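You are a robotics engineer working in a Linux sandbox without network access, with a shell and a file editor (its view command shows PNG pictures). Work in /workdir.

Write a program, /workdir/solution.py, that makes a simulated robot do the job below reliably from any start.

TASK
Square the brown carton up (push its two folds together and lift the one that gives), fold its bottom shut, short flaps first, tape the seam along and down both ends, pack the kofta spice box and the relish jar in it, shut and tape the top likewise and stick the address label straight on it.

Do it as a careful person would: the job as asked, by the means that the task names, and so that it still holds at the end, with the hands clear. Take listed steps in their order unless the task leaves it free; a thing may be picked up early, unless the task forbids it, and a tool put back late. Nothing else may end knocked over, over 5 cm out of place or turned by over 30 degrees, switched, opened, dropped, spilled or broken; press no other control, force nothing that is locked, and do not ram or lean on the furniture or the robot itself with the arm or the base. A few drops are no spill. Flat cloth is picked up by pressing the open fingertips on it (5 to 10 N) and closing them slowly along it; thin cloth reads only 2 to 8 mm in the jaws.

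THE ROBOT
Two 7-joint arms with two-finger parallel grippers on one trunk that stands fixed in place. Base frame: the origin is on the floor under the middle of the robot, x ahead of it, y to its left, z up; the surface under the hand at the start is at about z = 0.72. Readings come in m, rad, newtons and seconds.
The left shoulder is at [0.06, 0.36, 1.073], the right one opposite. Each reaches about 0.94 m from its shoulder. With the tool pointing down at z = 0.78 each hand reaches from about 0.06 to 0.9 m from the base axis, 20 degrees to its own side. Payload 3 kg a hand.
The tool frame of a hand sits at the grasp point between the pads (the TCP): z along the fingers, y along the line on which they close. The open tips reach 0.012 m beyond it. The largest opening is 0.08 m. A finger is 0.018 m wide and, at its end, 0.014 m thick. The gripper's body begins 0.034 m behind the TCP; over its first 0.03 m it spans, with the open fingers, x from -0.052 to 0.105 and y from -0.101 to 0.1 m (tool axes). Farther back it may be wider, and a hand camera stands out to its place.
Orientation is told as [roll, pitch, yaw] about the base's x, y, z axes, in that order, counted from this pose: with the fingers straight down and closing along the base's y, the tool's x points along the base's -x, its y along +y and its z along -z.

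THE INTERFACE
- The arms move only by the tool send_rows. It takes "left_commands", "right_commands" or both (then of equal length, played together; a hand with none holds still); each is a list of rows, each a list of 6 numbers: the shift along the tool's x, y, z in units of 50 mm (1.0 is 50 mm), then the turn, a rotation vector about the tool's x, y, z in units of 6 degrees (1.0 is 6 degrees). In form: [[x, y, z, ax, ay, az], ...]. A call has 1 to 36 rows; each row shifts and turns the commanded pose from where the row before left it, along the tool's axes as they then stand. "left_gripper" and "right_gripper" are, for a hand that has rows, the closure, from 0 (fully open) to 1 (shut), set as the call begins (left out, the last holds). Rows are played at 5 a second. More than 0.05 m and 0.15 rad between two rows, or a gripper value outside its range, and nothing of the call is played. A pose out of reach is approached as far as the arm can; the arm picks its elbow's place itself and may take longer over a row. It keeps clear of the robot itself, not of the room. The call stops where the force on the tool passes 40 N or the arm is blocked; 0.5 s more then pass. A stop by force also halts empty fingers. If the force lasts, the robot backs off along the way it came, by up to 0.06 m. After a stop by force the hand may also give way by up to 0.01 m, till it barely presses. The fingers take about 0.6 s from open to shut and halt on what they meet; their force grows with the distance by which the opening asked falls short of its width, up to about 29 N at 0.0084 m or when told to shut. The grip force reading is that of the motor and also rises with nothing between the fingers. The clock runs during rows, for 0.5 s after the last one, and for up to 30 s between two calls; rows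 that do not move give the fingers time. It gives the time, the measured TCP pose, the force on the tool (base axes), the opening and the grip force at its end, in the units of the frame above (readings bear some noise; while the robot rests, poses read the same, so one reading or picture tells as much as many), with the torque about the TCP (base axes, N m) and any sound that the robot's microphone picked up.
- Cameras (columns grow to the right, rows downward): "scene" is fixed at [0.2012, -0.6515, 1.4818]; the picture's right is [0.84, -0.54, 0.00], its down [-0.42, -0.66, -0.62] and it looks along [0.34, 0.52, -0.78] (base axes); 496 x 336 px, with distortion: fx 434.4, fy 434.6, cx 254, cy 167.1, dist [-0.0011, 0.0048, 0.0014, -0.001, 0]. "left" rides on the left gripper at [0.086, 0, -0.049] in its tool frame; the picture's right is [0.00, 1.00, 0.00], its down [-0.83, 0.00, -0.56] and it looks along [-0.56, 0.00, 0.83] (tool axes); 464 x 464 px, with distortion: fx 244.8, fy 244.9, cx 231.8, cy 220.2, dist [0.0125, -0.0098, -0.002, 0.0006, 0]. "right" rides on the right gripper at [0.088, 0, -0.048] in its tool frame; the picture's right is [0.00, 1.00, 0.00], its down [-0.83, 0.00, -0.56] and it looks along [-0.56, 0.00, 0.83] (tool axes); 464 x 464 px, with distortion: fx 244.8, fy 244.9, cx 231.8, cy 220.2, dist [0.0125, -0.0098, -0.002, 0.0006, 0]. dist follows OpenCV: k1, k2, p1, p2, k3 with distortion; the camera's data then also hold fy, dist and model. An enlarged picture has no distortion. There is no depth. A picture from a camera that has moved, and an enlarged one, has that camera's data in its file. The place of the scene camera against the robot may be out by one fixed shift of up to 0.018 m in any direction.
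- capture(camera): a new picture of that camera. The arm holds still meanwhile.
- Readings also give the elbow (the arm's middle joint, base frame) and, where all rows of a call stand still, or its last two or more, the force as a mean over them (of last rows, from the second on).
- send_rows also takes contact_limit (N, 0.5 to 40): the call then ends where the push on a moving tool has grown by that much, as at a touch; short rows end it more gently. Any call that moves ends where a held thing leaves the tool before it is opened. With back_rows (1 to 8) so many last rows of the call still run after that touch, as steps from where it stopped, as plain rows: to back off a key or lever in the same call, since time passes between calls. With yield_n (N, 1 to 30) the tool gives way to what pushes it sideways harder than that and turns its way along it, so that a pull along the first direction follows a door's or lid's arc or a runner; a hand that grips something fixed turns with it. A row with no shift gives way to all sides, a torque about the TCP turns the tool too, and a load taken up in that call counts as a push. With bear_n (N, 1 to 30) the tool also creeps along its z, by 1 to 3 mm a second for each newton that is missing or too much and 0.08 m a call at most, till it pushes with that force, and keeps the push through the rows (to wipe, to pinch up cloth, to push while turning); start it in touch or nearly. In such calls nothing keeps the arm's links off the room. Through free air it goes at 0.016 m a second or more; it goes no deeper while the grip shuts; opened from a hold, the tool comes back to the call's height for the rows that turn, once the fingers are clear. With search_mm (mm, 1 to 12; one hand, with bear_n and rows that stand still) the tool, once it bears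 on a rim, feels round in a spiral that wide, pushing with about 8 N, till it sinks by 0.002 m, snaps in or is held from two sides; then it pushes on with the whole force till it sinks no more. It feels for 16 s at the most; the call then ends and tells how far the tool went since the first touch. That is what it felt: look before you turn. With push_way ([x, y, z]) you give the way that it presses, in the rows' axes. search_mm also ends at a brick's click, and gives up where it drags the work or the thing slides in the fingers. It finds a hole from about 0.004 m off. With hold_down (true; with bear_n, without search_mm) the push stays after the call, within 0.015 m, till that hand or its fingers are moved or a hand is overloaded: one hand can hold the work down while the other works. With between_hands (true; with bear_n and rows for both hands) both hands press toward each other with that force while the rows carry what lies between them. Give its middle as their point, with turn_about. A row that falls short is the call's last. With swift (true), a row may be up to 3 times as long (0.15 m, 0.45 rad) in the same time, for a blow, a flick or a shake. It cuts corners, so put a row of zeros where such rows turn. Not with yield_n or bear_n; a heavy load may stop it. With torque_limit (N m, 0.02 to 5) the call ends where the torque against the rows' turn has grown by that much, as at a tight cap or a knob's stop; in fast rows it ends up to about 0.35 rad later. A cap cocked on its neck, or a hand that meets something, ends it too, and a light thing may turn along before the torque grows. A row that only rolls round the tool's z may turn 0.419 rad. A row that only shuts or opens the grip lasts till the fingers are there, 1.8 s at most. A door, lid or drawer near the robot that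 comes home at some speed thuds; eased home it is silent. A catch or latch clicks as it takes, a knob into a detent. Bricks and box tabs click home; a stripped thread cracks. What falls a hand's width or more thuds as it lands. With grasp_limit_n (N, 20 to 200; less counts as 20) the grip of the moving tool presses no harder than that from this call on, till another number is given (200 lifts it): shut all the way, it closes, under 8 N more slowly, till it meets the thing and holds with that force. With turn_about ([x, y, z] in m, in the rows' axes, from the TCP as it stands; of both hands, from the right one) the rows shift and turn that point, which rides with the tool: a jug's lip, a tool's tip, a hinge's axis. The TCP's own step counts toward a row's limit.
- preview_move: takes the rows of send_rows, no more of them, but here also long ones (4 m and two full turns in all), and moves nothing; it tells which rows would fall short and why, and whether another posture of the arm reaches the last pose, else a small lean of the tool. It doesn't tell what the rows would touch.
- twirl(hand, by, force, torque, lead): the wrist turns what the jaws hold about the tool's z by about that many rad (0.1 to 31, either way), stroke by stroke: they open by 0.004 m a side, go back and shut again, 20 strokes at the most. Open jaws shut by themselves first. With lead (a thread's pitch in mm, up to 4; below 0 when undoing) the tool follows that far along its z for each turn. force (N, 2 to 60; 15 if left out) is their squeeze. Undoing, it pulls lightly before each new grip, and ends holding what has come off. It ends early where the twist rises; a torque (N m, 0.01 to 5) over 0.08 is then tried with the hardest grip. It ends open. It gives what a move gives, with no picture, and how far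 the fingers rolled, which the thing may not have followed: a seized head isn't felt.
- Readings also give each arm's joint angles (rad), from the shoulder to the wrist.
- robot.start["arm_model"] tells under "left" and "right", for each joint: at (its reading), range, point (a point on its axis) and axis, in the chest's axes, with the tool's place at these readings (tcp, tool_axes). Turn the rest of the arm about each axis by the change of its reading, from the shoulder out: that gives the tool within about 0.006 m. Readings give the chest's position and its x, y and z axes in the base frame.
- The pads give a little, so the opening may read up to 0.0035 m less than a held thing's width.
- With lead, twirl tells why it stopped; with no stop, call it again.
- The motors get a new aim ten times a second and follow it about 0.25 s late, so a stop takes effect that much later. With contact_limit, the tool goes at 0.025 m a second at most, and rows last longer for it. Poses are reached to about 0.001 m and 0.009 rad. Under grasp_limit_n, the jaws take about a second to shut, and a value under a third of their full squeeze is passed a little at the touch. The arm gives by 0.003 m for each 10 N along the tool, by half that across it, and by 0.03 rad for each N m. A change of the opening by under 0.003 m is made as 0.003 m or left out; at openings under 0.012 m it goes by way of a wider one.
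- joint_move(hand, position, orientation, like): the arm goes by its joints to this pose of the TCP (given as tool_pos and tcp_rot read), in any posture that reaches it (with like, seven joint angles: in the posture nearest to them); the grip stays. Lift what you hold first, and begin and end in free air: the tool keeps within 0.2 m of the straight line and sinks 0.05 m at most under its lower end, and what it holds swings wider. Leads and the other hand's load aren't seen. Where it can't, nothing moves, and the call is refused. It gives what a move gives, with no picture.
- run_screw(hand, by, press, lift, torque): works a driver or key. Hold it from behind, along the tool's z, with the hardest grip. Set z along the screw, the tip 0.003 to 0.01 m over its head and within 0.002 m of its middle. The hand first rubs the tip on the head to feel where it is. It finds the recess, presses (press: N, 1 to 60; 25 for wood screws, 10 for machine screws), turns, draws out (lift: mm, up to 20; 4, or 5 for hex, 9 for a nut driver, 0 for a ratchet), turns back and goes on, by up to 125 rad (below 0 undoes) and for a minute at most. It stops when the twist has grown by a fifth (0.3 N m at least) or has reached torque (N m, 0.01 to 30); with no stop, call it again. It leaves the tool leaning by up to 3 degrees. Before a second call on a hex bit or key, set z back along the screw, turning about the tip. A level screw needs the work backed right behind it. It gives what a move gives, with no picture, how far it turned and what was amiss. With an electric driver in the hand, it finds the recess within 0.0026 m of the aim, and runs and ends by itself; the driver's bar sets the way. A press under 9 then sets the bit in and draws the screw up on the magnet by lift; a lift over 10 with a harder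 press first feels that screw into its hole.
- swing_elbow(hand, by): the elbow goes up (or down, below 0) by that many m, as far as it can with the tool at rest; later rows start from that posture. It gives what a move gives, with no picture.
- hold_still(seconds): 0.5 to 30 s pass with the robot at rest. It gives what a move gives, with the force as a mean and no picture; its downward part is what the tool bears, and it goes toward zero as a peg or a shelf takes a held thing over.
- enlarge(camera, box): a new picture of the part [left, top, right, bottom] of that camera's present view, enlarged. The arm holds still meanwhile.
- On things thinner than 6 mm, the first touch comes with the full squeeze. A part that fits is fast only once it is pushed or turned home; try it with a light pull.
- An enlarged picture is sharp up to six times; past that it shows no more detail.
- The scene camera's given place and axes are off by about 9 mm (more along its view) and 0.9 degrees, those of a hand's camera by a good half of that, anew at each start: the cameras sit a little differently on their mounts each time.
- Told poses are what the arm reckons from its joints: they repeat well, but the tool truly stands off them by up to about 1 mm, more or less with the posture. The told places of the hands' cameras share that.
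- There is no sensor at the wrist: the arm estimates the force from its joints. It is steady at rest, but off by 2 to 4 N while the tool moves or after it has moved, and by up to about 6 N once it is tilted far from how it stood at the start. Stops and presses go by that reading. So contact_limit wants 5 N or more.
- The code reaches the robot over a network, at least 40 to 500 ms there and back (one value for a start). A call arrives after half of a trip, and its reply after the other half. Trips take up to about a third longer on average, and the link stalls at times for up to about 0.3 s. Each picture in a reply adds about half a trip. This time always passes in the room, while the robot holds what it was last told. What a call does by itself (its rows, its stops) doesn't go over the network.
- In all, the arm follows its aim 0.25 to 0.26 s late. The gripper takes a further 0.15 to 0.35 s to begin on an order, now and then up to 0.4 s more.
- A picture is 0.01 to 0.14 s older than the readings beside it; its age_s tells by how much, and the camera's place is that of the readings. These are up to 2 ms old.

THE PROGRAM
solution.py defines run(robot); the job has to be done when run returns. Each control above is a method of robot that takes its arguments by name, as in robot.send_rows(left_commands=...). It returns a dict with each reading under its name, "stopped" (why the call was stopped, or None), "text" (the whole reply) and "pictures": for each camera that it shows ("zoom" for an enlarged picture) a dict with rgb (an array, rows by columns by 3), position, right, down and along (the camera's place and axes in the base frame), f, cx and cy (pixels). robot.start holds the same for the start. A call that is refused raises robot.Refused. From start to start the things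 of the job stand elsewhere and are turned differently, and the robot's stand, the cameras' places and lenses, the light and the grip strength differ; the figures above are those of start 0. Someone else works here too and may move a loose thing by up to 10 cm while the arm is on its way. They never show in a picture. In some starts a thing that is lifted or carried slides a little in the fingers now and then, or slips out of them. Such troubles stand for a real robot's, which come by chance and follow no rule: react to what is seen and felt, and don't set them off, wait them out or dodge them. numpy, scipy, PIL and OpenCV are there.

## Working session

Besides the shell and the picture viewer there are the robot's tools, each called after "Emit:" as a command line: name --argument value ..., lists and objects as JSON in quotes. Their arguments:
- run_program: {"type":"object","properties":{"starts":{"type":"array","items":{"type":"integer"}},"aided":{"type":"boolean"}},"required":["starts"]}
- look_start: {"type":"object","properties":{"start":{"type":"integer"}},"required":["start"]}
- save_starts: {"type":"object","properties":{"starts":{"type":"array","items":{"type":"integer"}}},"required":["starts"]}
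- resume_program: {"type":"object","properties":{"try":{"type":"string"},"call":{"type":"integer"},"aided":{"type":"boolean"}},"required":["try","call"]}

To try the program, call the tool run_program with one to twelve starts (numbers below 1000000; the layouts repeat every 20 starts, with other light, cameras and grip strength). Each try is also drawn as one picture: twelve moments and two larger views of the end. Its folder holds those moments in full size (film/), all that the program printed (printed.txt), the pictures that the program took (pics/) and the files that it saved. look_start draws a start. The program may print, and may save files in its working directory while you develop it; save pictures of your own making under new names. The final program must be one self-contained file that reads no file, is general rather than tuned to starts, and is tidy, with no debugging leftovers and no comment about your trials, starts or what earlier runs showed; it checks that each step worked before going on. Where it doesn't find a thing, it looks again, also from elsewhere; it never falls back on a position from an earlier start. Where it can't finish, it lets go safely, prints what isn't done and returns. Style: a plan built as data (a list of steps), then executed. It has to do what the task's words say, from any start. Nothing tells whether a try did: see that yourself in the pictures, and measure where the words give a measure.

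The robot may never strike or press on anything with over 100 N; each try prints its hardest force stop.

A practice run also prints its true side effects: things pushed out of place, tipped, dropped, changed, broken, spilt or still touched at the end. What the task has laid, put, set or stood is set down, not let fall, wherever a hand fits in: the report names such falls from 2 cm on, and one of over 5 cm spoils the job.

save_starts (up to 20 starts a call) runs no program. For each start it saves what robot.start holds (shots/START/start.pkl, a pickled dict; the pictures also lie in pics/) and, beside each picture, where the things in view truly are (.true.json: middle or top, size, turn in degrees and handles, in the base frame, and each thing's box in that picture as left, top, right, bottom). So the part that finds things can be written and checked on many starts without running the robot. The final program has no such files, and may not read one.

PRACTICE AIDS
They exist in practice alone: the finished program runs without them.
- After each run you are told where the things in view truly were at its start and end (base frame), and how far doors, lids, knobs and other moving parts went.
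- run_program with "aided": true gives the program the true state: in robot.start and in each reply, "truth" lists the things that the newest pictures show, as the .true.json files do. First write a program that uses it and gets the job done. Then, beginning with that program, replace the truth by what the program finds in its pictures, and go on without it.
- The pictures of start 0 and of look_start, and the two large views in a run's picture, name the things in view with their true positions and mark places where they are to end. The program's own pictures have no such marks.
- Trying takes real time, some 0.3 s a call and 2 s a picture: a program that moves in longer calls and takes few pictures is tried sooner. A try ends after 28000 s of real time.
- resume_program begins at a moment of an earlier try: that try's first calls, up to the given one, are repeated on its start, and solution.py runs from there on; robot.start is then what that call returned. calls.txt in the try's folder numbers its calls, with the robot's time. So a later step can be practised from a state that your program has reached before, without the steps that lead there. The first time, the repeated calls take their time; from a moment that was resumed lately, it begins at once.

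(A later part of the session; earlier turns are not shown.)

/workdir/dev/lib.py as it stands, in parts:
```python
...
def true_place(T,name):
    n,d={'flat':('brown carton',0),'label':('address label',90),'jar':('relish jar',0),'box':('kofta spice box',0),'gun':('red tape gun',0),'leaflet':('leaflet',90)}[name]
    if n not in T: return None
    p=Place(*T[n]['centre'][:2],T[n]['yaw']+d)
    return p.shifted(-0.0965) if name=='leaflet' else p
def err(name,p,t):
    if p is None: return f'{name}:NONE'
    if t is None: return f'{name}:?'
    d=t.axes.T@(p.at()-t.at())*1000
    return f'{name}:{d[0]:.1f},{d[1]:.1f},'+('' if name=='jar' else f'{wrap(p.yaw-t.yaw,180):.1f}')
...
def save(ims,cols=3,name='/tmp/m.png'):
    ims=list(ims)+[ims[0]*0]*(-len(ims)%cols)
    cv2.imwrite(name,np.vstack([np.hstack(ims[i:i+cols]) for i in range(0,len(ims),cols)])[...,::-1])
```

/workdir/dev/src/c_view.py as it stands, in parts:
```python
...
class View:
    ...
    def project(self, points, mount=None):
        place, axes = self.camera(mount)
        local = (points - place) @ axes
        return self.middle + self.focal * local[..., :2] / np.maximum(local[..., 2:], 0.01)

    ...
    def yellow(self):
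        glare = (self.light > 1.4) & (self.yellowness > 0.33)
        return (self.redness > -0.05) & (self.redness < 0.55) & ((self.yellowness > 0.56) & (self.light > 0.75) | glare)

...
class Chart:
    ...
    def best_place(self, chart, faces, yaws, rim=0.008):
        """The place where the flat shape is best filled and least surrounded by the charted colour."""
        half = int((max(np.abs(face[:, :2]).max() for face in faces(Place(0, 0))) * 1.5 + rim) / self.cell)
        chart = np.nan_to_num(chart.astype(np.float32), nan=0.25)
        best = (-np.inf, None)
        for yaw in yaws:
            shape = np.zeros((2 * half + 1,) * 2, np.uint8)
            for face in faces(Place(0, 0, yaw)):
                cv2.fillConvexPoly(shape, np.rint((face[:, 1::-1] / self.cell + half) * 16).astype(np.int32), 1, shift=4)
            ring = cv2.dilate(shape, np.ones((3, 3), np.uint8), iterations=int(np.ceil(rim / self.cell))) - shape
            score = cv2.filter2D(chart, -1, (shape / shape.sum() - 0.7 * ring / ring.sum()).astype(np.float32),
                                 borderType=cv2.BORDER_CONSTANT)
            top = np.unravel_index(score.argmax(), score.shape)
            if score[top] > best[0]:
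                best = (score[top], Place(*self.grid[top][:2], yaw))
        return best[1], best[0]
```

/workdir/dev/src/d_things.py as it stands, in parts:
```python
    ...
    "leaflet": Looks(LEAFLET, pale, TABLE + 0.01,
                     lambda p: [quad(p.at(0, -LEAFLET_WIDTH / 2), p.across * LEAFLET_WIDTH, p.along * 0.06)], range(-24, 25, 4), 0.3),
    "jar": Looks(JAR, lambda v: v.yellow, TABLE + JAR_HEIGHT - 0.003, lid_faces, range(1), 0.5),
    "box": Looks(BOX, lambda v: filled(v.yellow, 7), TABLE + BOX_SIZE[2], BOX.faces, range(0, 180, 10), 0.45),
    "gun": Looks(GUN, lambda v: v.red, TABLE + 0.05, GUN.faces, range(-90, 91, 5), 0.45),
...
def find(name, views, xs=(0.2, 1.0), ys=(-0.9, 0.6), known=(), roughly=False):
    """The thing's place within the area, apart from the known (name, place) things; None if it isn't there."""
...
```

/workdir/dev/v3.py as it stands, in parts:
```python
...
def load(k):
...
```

View /tmp/m.png

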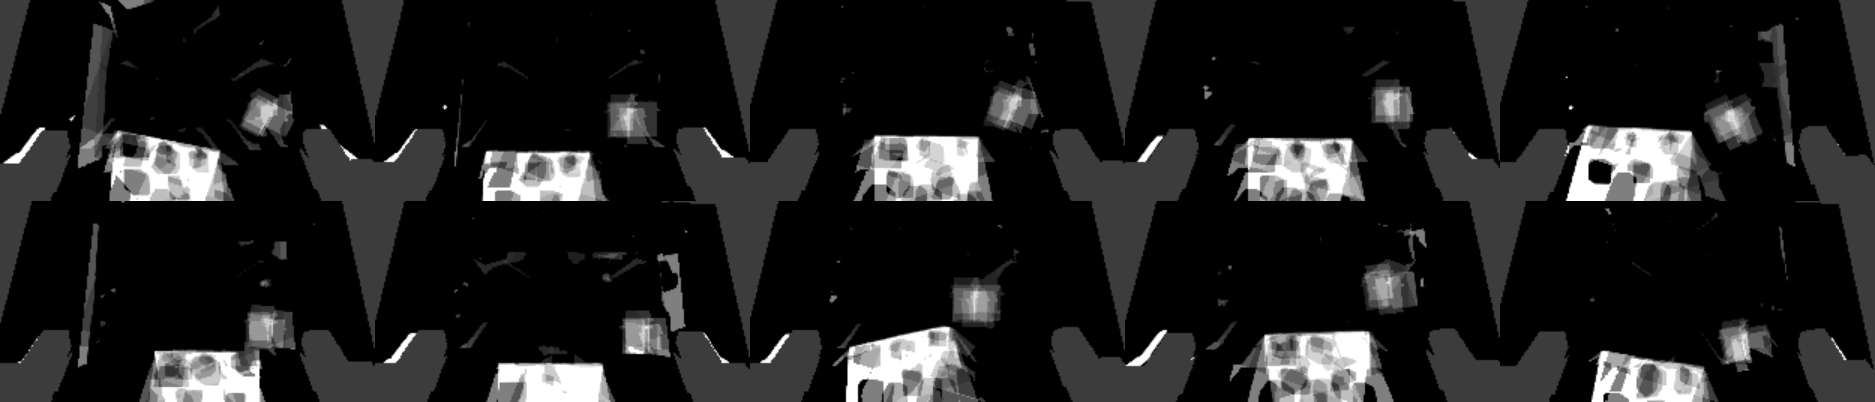

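```bash
cd /workdir/dev; python - <<'E'
s=open('src/c_view.py').read()
s=s.replace("borderType=cv2.BORDER_CONSTANT","borderType=cv2.BORDER_REPLICATE")
open('src/c_view.py','w').write(s)
s=open('src/d_things.py').read()
s=s.replace("range(0, 180, 10), 0.45)","range(0, 180, 10), 0.28)").replace("p.along * 0.06)]","p.along * 0.04)]")
open('src/d_things.py','w').write(s)
E
cat > v4.py <<'E'
from v3 import *
ims=[]
for k in range(10):
    V,T=load(k); s=f'{k}'; known=[]
    for n,vs in (('jar',V['L']),('box',V['L']),('jar',V['L'][:1]),('box',V['L'][:1]),('gun',V['R'][:1]),('label',V['L'][:1]),('leaflet',V['L']+V['R'])):
        p=find(n,vs,known=known if n=='box' else ()); s+=' '+err(n,p,true_place(T,n))
        if n=='jar' and p: known=[(n,p)]
    print(s)
    v=V['L'][0]; c=v.project(true_place(T,'box').at(z=.74)).astype(int)
    im=np.clip(v.rgb*120,0,255).astype(np.uint8); m=np.repeat(v.yellow[...,None]*np.uint8(255),3,2)
    pad=lambda a: cv2.resize(np.pad(a,((50,50),(50,50),(0,0)))[c[1]:c[1]+100,c[0]:c[0]+100],None,fx=1.8,fy=1.8)
    ims.append(np.vstack([pad(im),pad(m)]))
save(ims,10)
E
python v4.py
```

```text
0 jar:0.6,-1.1, box:-0.4,-1.1,0.4 jar:0.0,-0.7, box:0.0,-0.6,0.6 gun:1.0,3.4,-0.3 label:-1.2,0.2,0.3 leaflet:0.7,-0.3,-0.1
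1 jar:-0.6,0.3, box:-1.4,-0.3,-0.1 jar:-0.5,0.3, box:-1.4,0.7,0.7 gun:-0.2,1.4,-0.3 label:-1.0,-0.9,0.0 leaflet:NONE
2 jar:-0.8,0.3, box:0.4,-1.1,1.3 jar:-0.4,0.1, box:0.9,-0.9,0.7 gun:-1.1,2.7,0.2 label:-0.8,0.2,0.0 leaflet:0.1,-0.9,0.2
3 jar:-1.4,1.3, box:NONE jar:-1.5,1.3, box:NONE gun:0.2,-0.6,-0.2 label:1.1,-1.5,-0.1 leaflet:1.4,-2.8,-0.0
4 jar:1.2,-2.2, box:-1.3,-1.9,0.2 jar:2.0,-2.8, box:-1.1,-1.1,-0.0 gun:-2.8,0.2,-0.6 label:0.1,-0.4,0.2 leaflet:NONE
5 jar:0.2,-1.2, box:NONE jar:1.2,-1.6, box:-0.5,0.4,1.2 gun:-1.8,0.6,-0.3 label:-0.5,-1.3,0.1 leaflet:NONE
6 jar:0.2,-0.0, box:0.2,0.7,0.2 jar:-0.2,-0.6, box:-0.2,0.9,-0.2 gun:-1.0,2.7,-0.2 label:-0.7,0.4,0.1 leaflet:?
7 jar:0.2,1.0, box:-0.9,0.6,-0.0 jar:-0.4,1.8, box:-0.8,1.1,-0.5 gun:-0.4,2.3,0.0 label:-0.9,0.3,0.8 leaflet:1.3,-7.4,-0.1
8 jar:-1.0,1.2, box:-0.1,-0.0,0.1 jar:-0.9,1.0, box:0.3,0.2,-0.2 gun:1.6,1.0,-0.4 label:0.4,0.3,-0.3 leaflet:2.6,1.5,-0.2
9 jar:0.2,1.3, box:-0.8,0.7,0.4 jar:0.7,2.0, box:NONE gun:0.8,1.6,0.1 label:-0.2,-0.6,-0.6 leaflet:NONE
```

View /tmp/m.png

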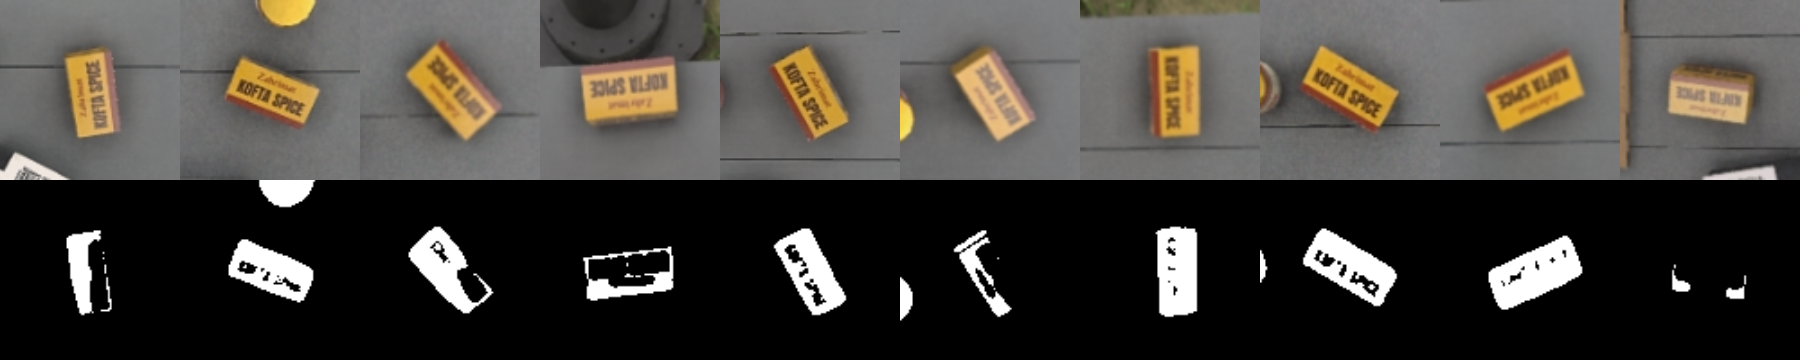

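```bash
cd /workdir/dev; python v3.py | grep leaf
```

```text
0 leaflet:-1.0,-6.7,-1.0 0.41 leaflet:0.7,-0.3,-0.1 0.53
1 leaflet:3.5,-2.0,0.0 0.49 leaflet:8.9,-3.0,-0.2 0.3
2 leaflet:0.5,-1.7,1.0 0.53 leaflet:0.1,-0.9,0.2 0.7
3 leaflet:-0.5,-4.0,0.0 0.5 leaflet:1.4,-2.8,-0.0 0.58
4 leaflet:-0.4,-5.1,-1.0 0.44 leaflet:1.1,-4.6,-1.3 0.38
5 leaflet:3.5,2.6,-1.0 0.42 leaflet:9.6,0.5,-3.1 0.33
6 leaflet:? 0.6 leaflet:? 0.59
7 leaflet:0.9,-9.7,-1.0 0.52 leaflet:1.3,-7.4,-0.1 0.44
8 leaflet:-1.4,5.4,-2.0 0.47 leaflet:2.6,1.5,-0.2 0.57
9 leaflet:1.6,-1.9,1.0 0.45 leaflet:3.8,-1.2,0.1 0.36
```

```bash
cd /workdir; cat runs/*/printed.txt | grep -E "stopped|NOTE" | sed -E 's/[0-9]+(\.[0-9]+)?/N/g' | cut -c1-260 | sort | uniq -c | sort -rn | head -20; head -5 runs/065_start21/calls.txt | cut -c1-200; ls runs/065_start21 | head -30; python - <<'E'
import pickle
s=pickle.load(open('shots/3/start.pkl','rb')); print(s.keys()); print(s['pictures']['left'].keys())
for k in range(20):
    s=pickle.load(open(f'shots/{k}/start.pkl','rb')); print(k,s['left_tool_pos'],s['left_tcp_rot'],s['right_tool_pos'],s['right_tcp_rot'])
E
```

```text
     14   stoppedN stopped in row N (left hand): the force on the tool passed its limit at N N (the readings are from after the 
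     11   stopped right stopped in row N (right hand): the force on the tool passed its limit at N N (the readings are from after the
      9   stoppedN stopped in row N (right hand): the force on the tool passed its limit at N N (the readings are from after the
      7   stopped left stopped in row N (left hand): the force on the tool passed its limit at N N (the readings are from after the 
      5   NOTE left hand out of reach, approached as far as the arm can: row N (row N: the arm would meet the other arm; short by N m and N rad)
      5   NOTE left hand out of reach, approached as far as the arm can: row N (row N: the arm is stretched; short by N m and N rad)
      3   stopped right stopped in row N (right hand): the force on the tool passed its limit at N N (the readings are from after th
      3   NOTE heard: rip
      2 dict_keys(['stopped', 'text', 'time', 'left_tool_pos', 'left_tcp_rot', 'left_wrist_force', 'left_torque', 'left_width', 'left_finger_force', 'left_joint angles', 'left_elbow', 'right_tool_pos', 'right_tcp_rot', 'right_wrist_force', 'right_torque', 'right_width
      2   stoppedN stopped in row N (right hand): the force on the tool passed its limit at N N (the readings are from after the stop); the commanded pose is now the measured one
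      2   stopped right stopped in row N (right hand): the force on the tool changed by as much as was asked; the commanded pose now lies on the row's line, as far along as the tool got
      2   stopped left stopped in row N (left hand): the held thing left the tool; the commanded pose is now the measured one
      2   stopped left stopped in row N (left hand): the force on the tool passed its limit at N N (the readings are from after the
      2   NOTE stopped in row N (left hand): the held thing left the tool; the commanded pose is now the measured one
      1 left hand would fall short: row N, N, N, N, N, N (row N: joint N at its end (N is at the shoulder); short by N m and N rad; another posture of the arm reaches the last pose) dict_keys(['stopped', 'text', 'left hand would fall short', 'pictures'])
      1   stoppedN stopped in row N (left hand): the force on the tool passed its limit at N N (the readings are from after the stop); the commanded pose is now the measured one
      1   stoppedN stopped in row N (left hand): the force on the tool passed its limit at N N (the readings are from after the
      1   stopped right stopped in row N (right hand): the force on the tool passed its limit at N N (the readings are from after the stop); the commanded pose is now the measured one
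      1   stopped left stopped in row N (left hand): the force on the tool changed by as much as was asked; the commanded pose now lies on the row's line, as far along as the tool got
      1   NOTE right hand out of reach, approached as far as the arm can: row N (row N: the arm would meet the other arm; short by N m and N rad)
1 5.1 s send_rows
2 5.4 s capture
3 5.8 s capture
4 8.7 s send_rows
5 10.8 s send_rows
calls.txt
film
film.png
pics
pk.pkl
pk.png
pr.pkl
pr.png
printed.txt
qk.pkl
qk.png
qr.pkl
qr.png
rk.pkl
rk.png
rr.pkl
rr.png
solution.py
tk.pkl
tk.png
tr.pkl
tr.png
dict_keys(['stopped', 'text', 'time', 'left_tool_pos', 'left_tcp_rot', 'left_wrist_force', 'left_torque', 'left_width', 'left_finger_force', 'left_joint angles', 'left_elbow', 'right_tool_pos', 'right_tcp_rot', 'right_wrist_force', 'right_torque', 'right_width', 'right_finger_force', 'right_joint angles', 'right_elbow', 'chest position', 'chest axes', 'pictures', 'arm_model'])
dict_keys(['position', 'right', 'down', 'along', 'f', 'cx', 'cy', 'fy', 'dist', 'model', 'age_s', 'rgb'])
0 [0.5079, 0.1523, 1.0496] [0.0, 0.0, 0.0] [0.4685, -0.2107, 0.9924] [0.0, 0.002, 0.0]
1 [0.5144, 0.153, 0.9963] [0.0, 0.0, -0.002] [0.567, -0.2373, 0.9905] [0.0, 0.0, 0.0]
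2 [0.5408, 0.1434, 0.9912] [0.0, 0.0, 0.0] [0.6142, -0.2473, 1.0535] [0.0, 0.0, -0.002]
3 [0.6566, 0.2271, 1.0709] [0.0, 0.0, 0.0] [0.4719, -0.2796, 0.9769] [0.0, 0.0, -0.002]
4 [0.48, 0.0708, 1.0272] [-0.004, 0.0, 0.003] [0.4348, -0.3241, 1.073] [0.0, 0.0, 0.0]
5 [0.5899, 0.2645, 1.0276] [-0.002, -0.002, 0.002] [0.6819, -0.143, 0.9969] [0.0, 0.0, -0.001]
6 [0.5538, 0.2312, 0.9793] [0.0, -0.002, 0.0] [0.4782, -0.1873, 1.0653] [0.0, 0.0, 0.0]
7 [0.5415, 0.1359, 1.0744] [0.0, 0.0, 0.0] [0.4632, -0.2899, 1.0767] [0.0, -0.002, 0.0]
8 [0.5671, 0.2031, 1.0285] [0.0, 0.0, 0.0] [0.6118, -0.2576, 1.079] [0.0, 0.0, 0.0]
9 [0.5536, 0.1506, 1.0228] [0.0, 0.0, 0.0] [0.5514, -0.3231, 1.0153] [0.0, 0.0, 0.0]
10 [0.5757, 0.1337, 1.0508] [0.0, -0.002, 0.0] [0.4579, -0.2742, 1.0673] [0.0, 0.0, 0.0]
11 [0.432, 0.2939, 1.055] [0.0, -0.002, 0.0] [0.5261, -0.168, 1.0223] [0.003, 0.002, -0.007]
12 [0.4798, 0.0745, 0.9691] [0.0, 0.0, 0.0] [0.5318, -0.3242, 0.9699] [0.0, 0.0, 0.0]
13 [0.5804, 0.2581, 1.0124] [0.0, -0.001, -0.002] [0.633, -0.2364, 0.9844] [0.0, 0.0, 0.0]
14 [0.4055, 0.064, 1.0601] [0.0, 0.0, 0.0] [0.5709, -0.3899, 1.0308] [0.0, 0.002, -0.002]
15 [0.5235, 0.14, 0.9839] [0.0, 0.0, 0.0] [0.5555, -0.3357, 0.9783] [0.0, -0.002, -0.002]
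16 [0.5611, 0.19, 1.0075] [0.0, -0.002, -0.002] [0.6153, -0.1934, 1.0325] [0.0, 0.0, -0.001]
17 [0.545, 0.2343, 1.0692] [0.0, 0.0, -0.002] [0.471, -0.2687, 0.9693] [0.0, 0.0, 0.0]
18 [0.4904, 0.2013, 1.0581] [0.0, 0.0, 0.0] [0.4774, -0.217, 1.0318] [0.0, 0.0, 0.0]
19 [0.4981, 0.1513, 1.0438] [0.0, 0.003, 0.0] [0.4989, -0.3936, 1.0132] [0.0, 0.0, 0.0]
```

```bash
cd /workdir/dev; cat e24.py; cat e29.py | head -30; grep -h "out of reach" ../runs/*/printed.txt | head -3; python - <<'E'
import pickle
p,T=pickle.load(open('/workdir/runs/052_start3/L3.pkl','rb'))
for k,v in T.items(): print(k,{a:b for a,b in v.items() if a not in('name','box')})
E
```

```text
def run(robot):
    b=Bot(robot)
    C,A,N=cgeo(b); print(C)
    def hold(l,z,t): R=flap_hand(N,t); return C+N*l+Z*z-R@V(0,0,0.012),R
    hb=C+N*0.0768; hf=C-N*0.0768
    r=inward(hf,-N,0,0.068,40,0.012)
    go2(b,[hold(0.03,0.13,12),hold(0.03,0.055,12)],[up(r,0.06),r],gl=0,gr=1,step=0.03,pad=1); b.shot('left','b0'); b.shot('right')
    for z in (0.03,0.015,0.0,-0.008):
        b.go('left',hold(0.03,z,12),step=0.005,pad=2); print(z,ang(b))
    last=0
    rr=lambda t: np.interp(t,[0,20,50,90],[0.068,0.06,0.05,0.042])
    for th in (3,10,20,35,50,70,88):
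        ts=np.linspace(last,th,3)[1:]; last=th
        o=b.go('right',[inward(hf,-N,t,rr(t),40) for t in ts],step=0.007,pad=2); print(th,ang(b))
        if o['stopped']: return
    b.shot('left','b1'); b.shot('right','b2')
    b.go('left',[hold(0.03,0.03,12),hold(0.03,0.11,12)],step=0.02,pad=1); print('up',ang(b))
    l=inward(hb,N,0,0.068,40,0.012)
    b.go('left',[up(l,0.05),l],grip=1); last=0
    for th in (3,10,20,35,50,70,88):
        ts=np.linspace(last,th,3)[1:]; last=th
        o=b.go('left',[inward(hb,N,t,rr(t),40) for t in ts],step=0.007,pad=2); print(th,ang(b))
        if o['stopped']: return
    go2(b,up(b.cmd['left'],0.06,N*0.02),up(b.cmd['right'],0.06,-N*0.02),step=0.015,pad=2); b.shot('left','b3');print('free',ang(b))
def run(robot):
    b=Bot(robot); b.shot('scene'); b.shot("left"); b.shot('right')
    b.gun=(V(-0.1715,-0.033,-0.002),np.diag([-1.,1,-1]))
    C,A,N=cgeo(b); print(C,an(b))
    p,R=b.cmd['left']
    v=cam_pose(C+V(0.03,0.24,0.07),C+V(0.03,0,0),X)
    b.go('left',[(p+Z*0.1,R),(p+Z*0.12+Y*0.2,R)])
    b.go('left',v,grip=0)
    G=lambda a,z,phi: gun_pose(b,C+A*a+Z*z,gunR(-A,phi))
    b.go('right',[G(0.15,0.08,95),G(0.1,0.08,50)],pad=1); b.shot('left','d0'); g3(b)
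    for z in (0.04,0.02,0.012,0.008):
        b.go('right',G(0.1,z,50),step=0.006,pad=2); g3(b,z)
    b.shot('left','d1')
    for a in (0.09,0.07,0.05,0.02):
        b.go('right',G(a,0.008,50),step=0.005,pad=2); g3(b,a)
    b.shot('left','d2')
    for a,z in ((0.01,0.015),(0.0,0.025),(-0.02,0.04)):
        b.go('right',G(a,z,50),step=0.005,pad=2); g3(b,a)
    b.shot('left','d3')
    for a,z in ((-0.03,0.02),(-0.03,0.009)):
        b.go('right',G(a,z,50),step=0.005,pad=2); g3(b,a)
    b.shot('left','d4')
    for phi in (60,70,80,90,100,110):
        b.go('right',G(-0.03,0.009,phi),step=0.01,turn=3,pad=2); g3(b,phi)
        if 'snap' in b.last['text']: break
    b.shot('left','d5')
    b.go('right',G(-0.03,0.06,phi),step=0.01,turn=3,pad=2); g3(b,phi); b.shot('left','d6')
  NOTE left hand out of reach, approached as far as the arm can: row 2 (row 2: joint 6 at its end (1 is at the shoulder); short by 0.013 m and 0.0 rad)
left hand out of reach, approached as far as the arm can: row 2 (row 2: joint 6 at its end (1 is at the shoulder); short by 0.013 m and 0.0 rad)
  NOTE left hand out of reach, approached as far as the arm can: row 15 (row 15: the arm is stretched; short by 0.017 m and 0.087 rad)
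brown carton {'centre': [0.559, -0.137, 0.722], 'size': [0.22, 0.101, 0.004], 'yaw': -120.0, 'tilt': 0, 'foot_top_z': [0.72, 0.723]}
kofta spice box {'centre': [0.331, 0.099, 0.74], 'size': [0.085, 0.045, 0.04], 'yaw': -86.0, 'tilt': 0, 'foot_top_z': [0.72, 0.76]}
brown carton inside {'top': [0.521, -0.114, 0.798], 'size': [0.208, 0.138], 'yaw': -120.0}
relish jar {'centre': [0.464, 0.093, 0.752], 'size': [0.052, 0.052, 0.064], 'yaw': 173.0, 'tilt': 0, 'foot_top_z': [0.72, 0.784]}
address label {'centre': [0.595, 0.13, 0.795], 'size': [0.076, 0.114, 0.0], 'yaw': -90.0, 'tilt': 0, 'foot_top_z': [0.794, 0.796]}
brown carton back wall {'centre': [0.484, -0.266, 0.731], 'moves': 'turns', 'axis': [-0.86, 0.5, 0.0], 'pivot': [0.428, -0.361, 0.729], 'now': 178.0, 'shut_open': [90.0, 0.0]}
brown carton back bottom flap {'centre': [0.407, -0.221, 0.731], 'handles': [[0.363, -0.237, 0.731]], 'moves': 'turns', 'axis': [-0.5, -0.86, 0.0], 'pivot': [0.44, -0.241, 0.731], 'now': 0.0, 'shut_open': [90.0, 0.0]}
brown carton back top flap {'centre': [0.56, -0.311, 0.731], 'handles': [[0.586, -0.326, 0.731]], 'moves': 'turns', 'axis': [0.5, 0.86, 0.0], 'pivot': [0.527, -0.292, 0.731], 'now': 0.0, 'shut_open': [90.0, 0.0]}
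brown carton right bottom flap {'centre': [0.393, -0.254, 0.724], 'handles': [[0.379, -0.218, 0.724]], 'moves': 'turns', 'axis': [0.5, 0.86, -0.03], 'pivot': [0.426, -0.273, 0.724], 'now': -0.0, 'shut_open': [90.0, 0.0]}
brown carton front bottom flap {'centre': [0.483, -0.092, 0.722], 'handles': [[0.475, -0.046, 0.722]], 'moves': 'turns', 'axis': [0.5, 0.86, 0.0], 'pivot': [0.516, -0.111, 0.722], 'now': 0.0, 'shut_open': [90.0, 0.0]}
brown carton front top flap {'centre': [0.636, -0.182, 0.722], 'handles': [[0.662, -0.197, 0.722]], 'moves': 'turns', 'axis': [-0.5, -0.86, 0.0], 'pivot': [0.603, -0.162, 0.722], 'now': 0.0, 'shut_open': [90.0, 0.0]}
brown carton left wall {'centre': [0.577, -0.107, 0.728], 'moves': 'turns', 'axis': [-0.86, 0.5, 0.0], 'pivot': [0.539, -0.171, 0.729], 'now': 2.0, 'shut_open': [90.0, 0.0]}
label feeder {'centre': [0.621, 0.13, 0.757], 'size': [0.12, 0.118, 0.075], 'yaw': -90.0, 'tilt': 0, 'foot_top_z': [0.72, 0.795]}
brown carton left bottom flap {'centre': [0.504, -0.064, 0.728], 'handles': [[0.466, -0.069, 0.729]], 'moves': 'turns', 'axis': [-0.5, -0.86, 0.03], 'pivot': [0.537, -0.083, 0.728], 'now': 0.0, 'shut_open': [90.0, 0.0]}
brown carton left top flap {'centre': [0.65, -0.149, 0.728], 'handles': [[0.676, -0.165, 0.728]], 'moves': 'turns', 'axis': [0.5, 0.86, -0.03], 'pivot': [0.617, -0.13, 0.728], 'now': 0.0, 'shut_open': [90.0, 0.0]}
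red tape gun {'centre': [0.464, -0.556, 0.749], 'size': [0.307, 0.125, 0.058], 'yaw': 10.0, 'tilt': 0, 'foot_top_z': [0.72, 0.778], 'handles': [[0.375, -0.589, 0.749]]}
leaflet {'centre': [0.849, -0.2, 0.853], 'size': [0.42, 0.193, 0.265], 'yaw': -90.0, 'tilt': 0, 'foot_top_z': [0.72, 0.985]}
brown carton right top flap {'centre': [0.539, -0.339, 0.724], 'handles': [[0.565, -0.355, 0.724]], 'moves': 'turns', 'axis': [-0.5, -0.86, 0.03], 'pivot': [0.506, -0.32, 0.724], 'now': -0.0, 'shut_open': [90.0, 0.0]}
brown carton right wall {'centre': [0.466, -0.297, 0.724], 'moves': 'turns', 'axis': [-0.86, 0.5, 0.0], 'pivot': [0.504, -0.232, 0.723], 'now': 2.0, 'shut_open': [90.0, 0.0]}
```

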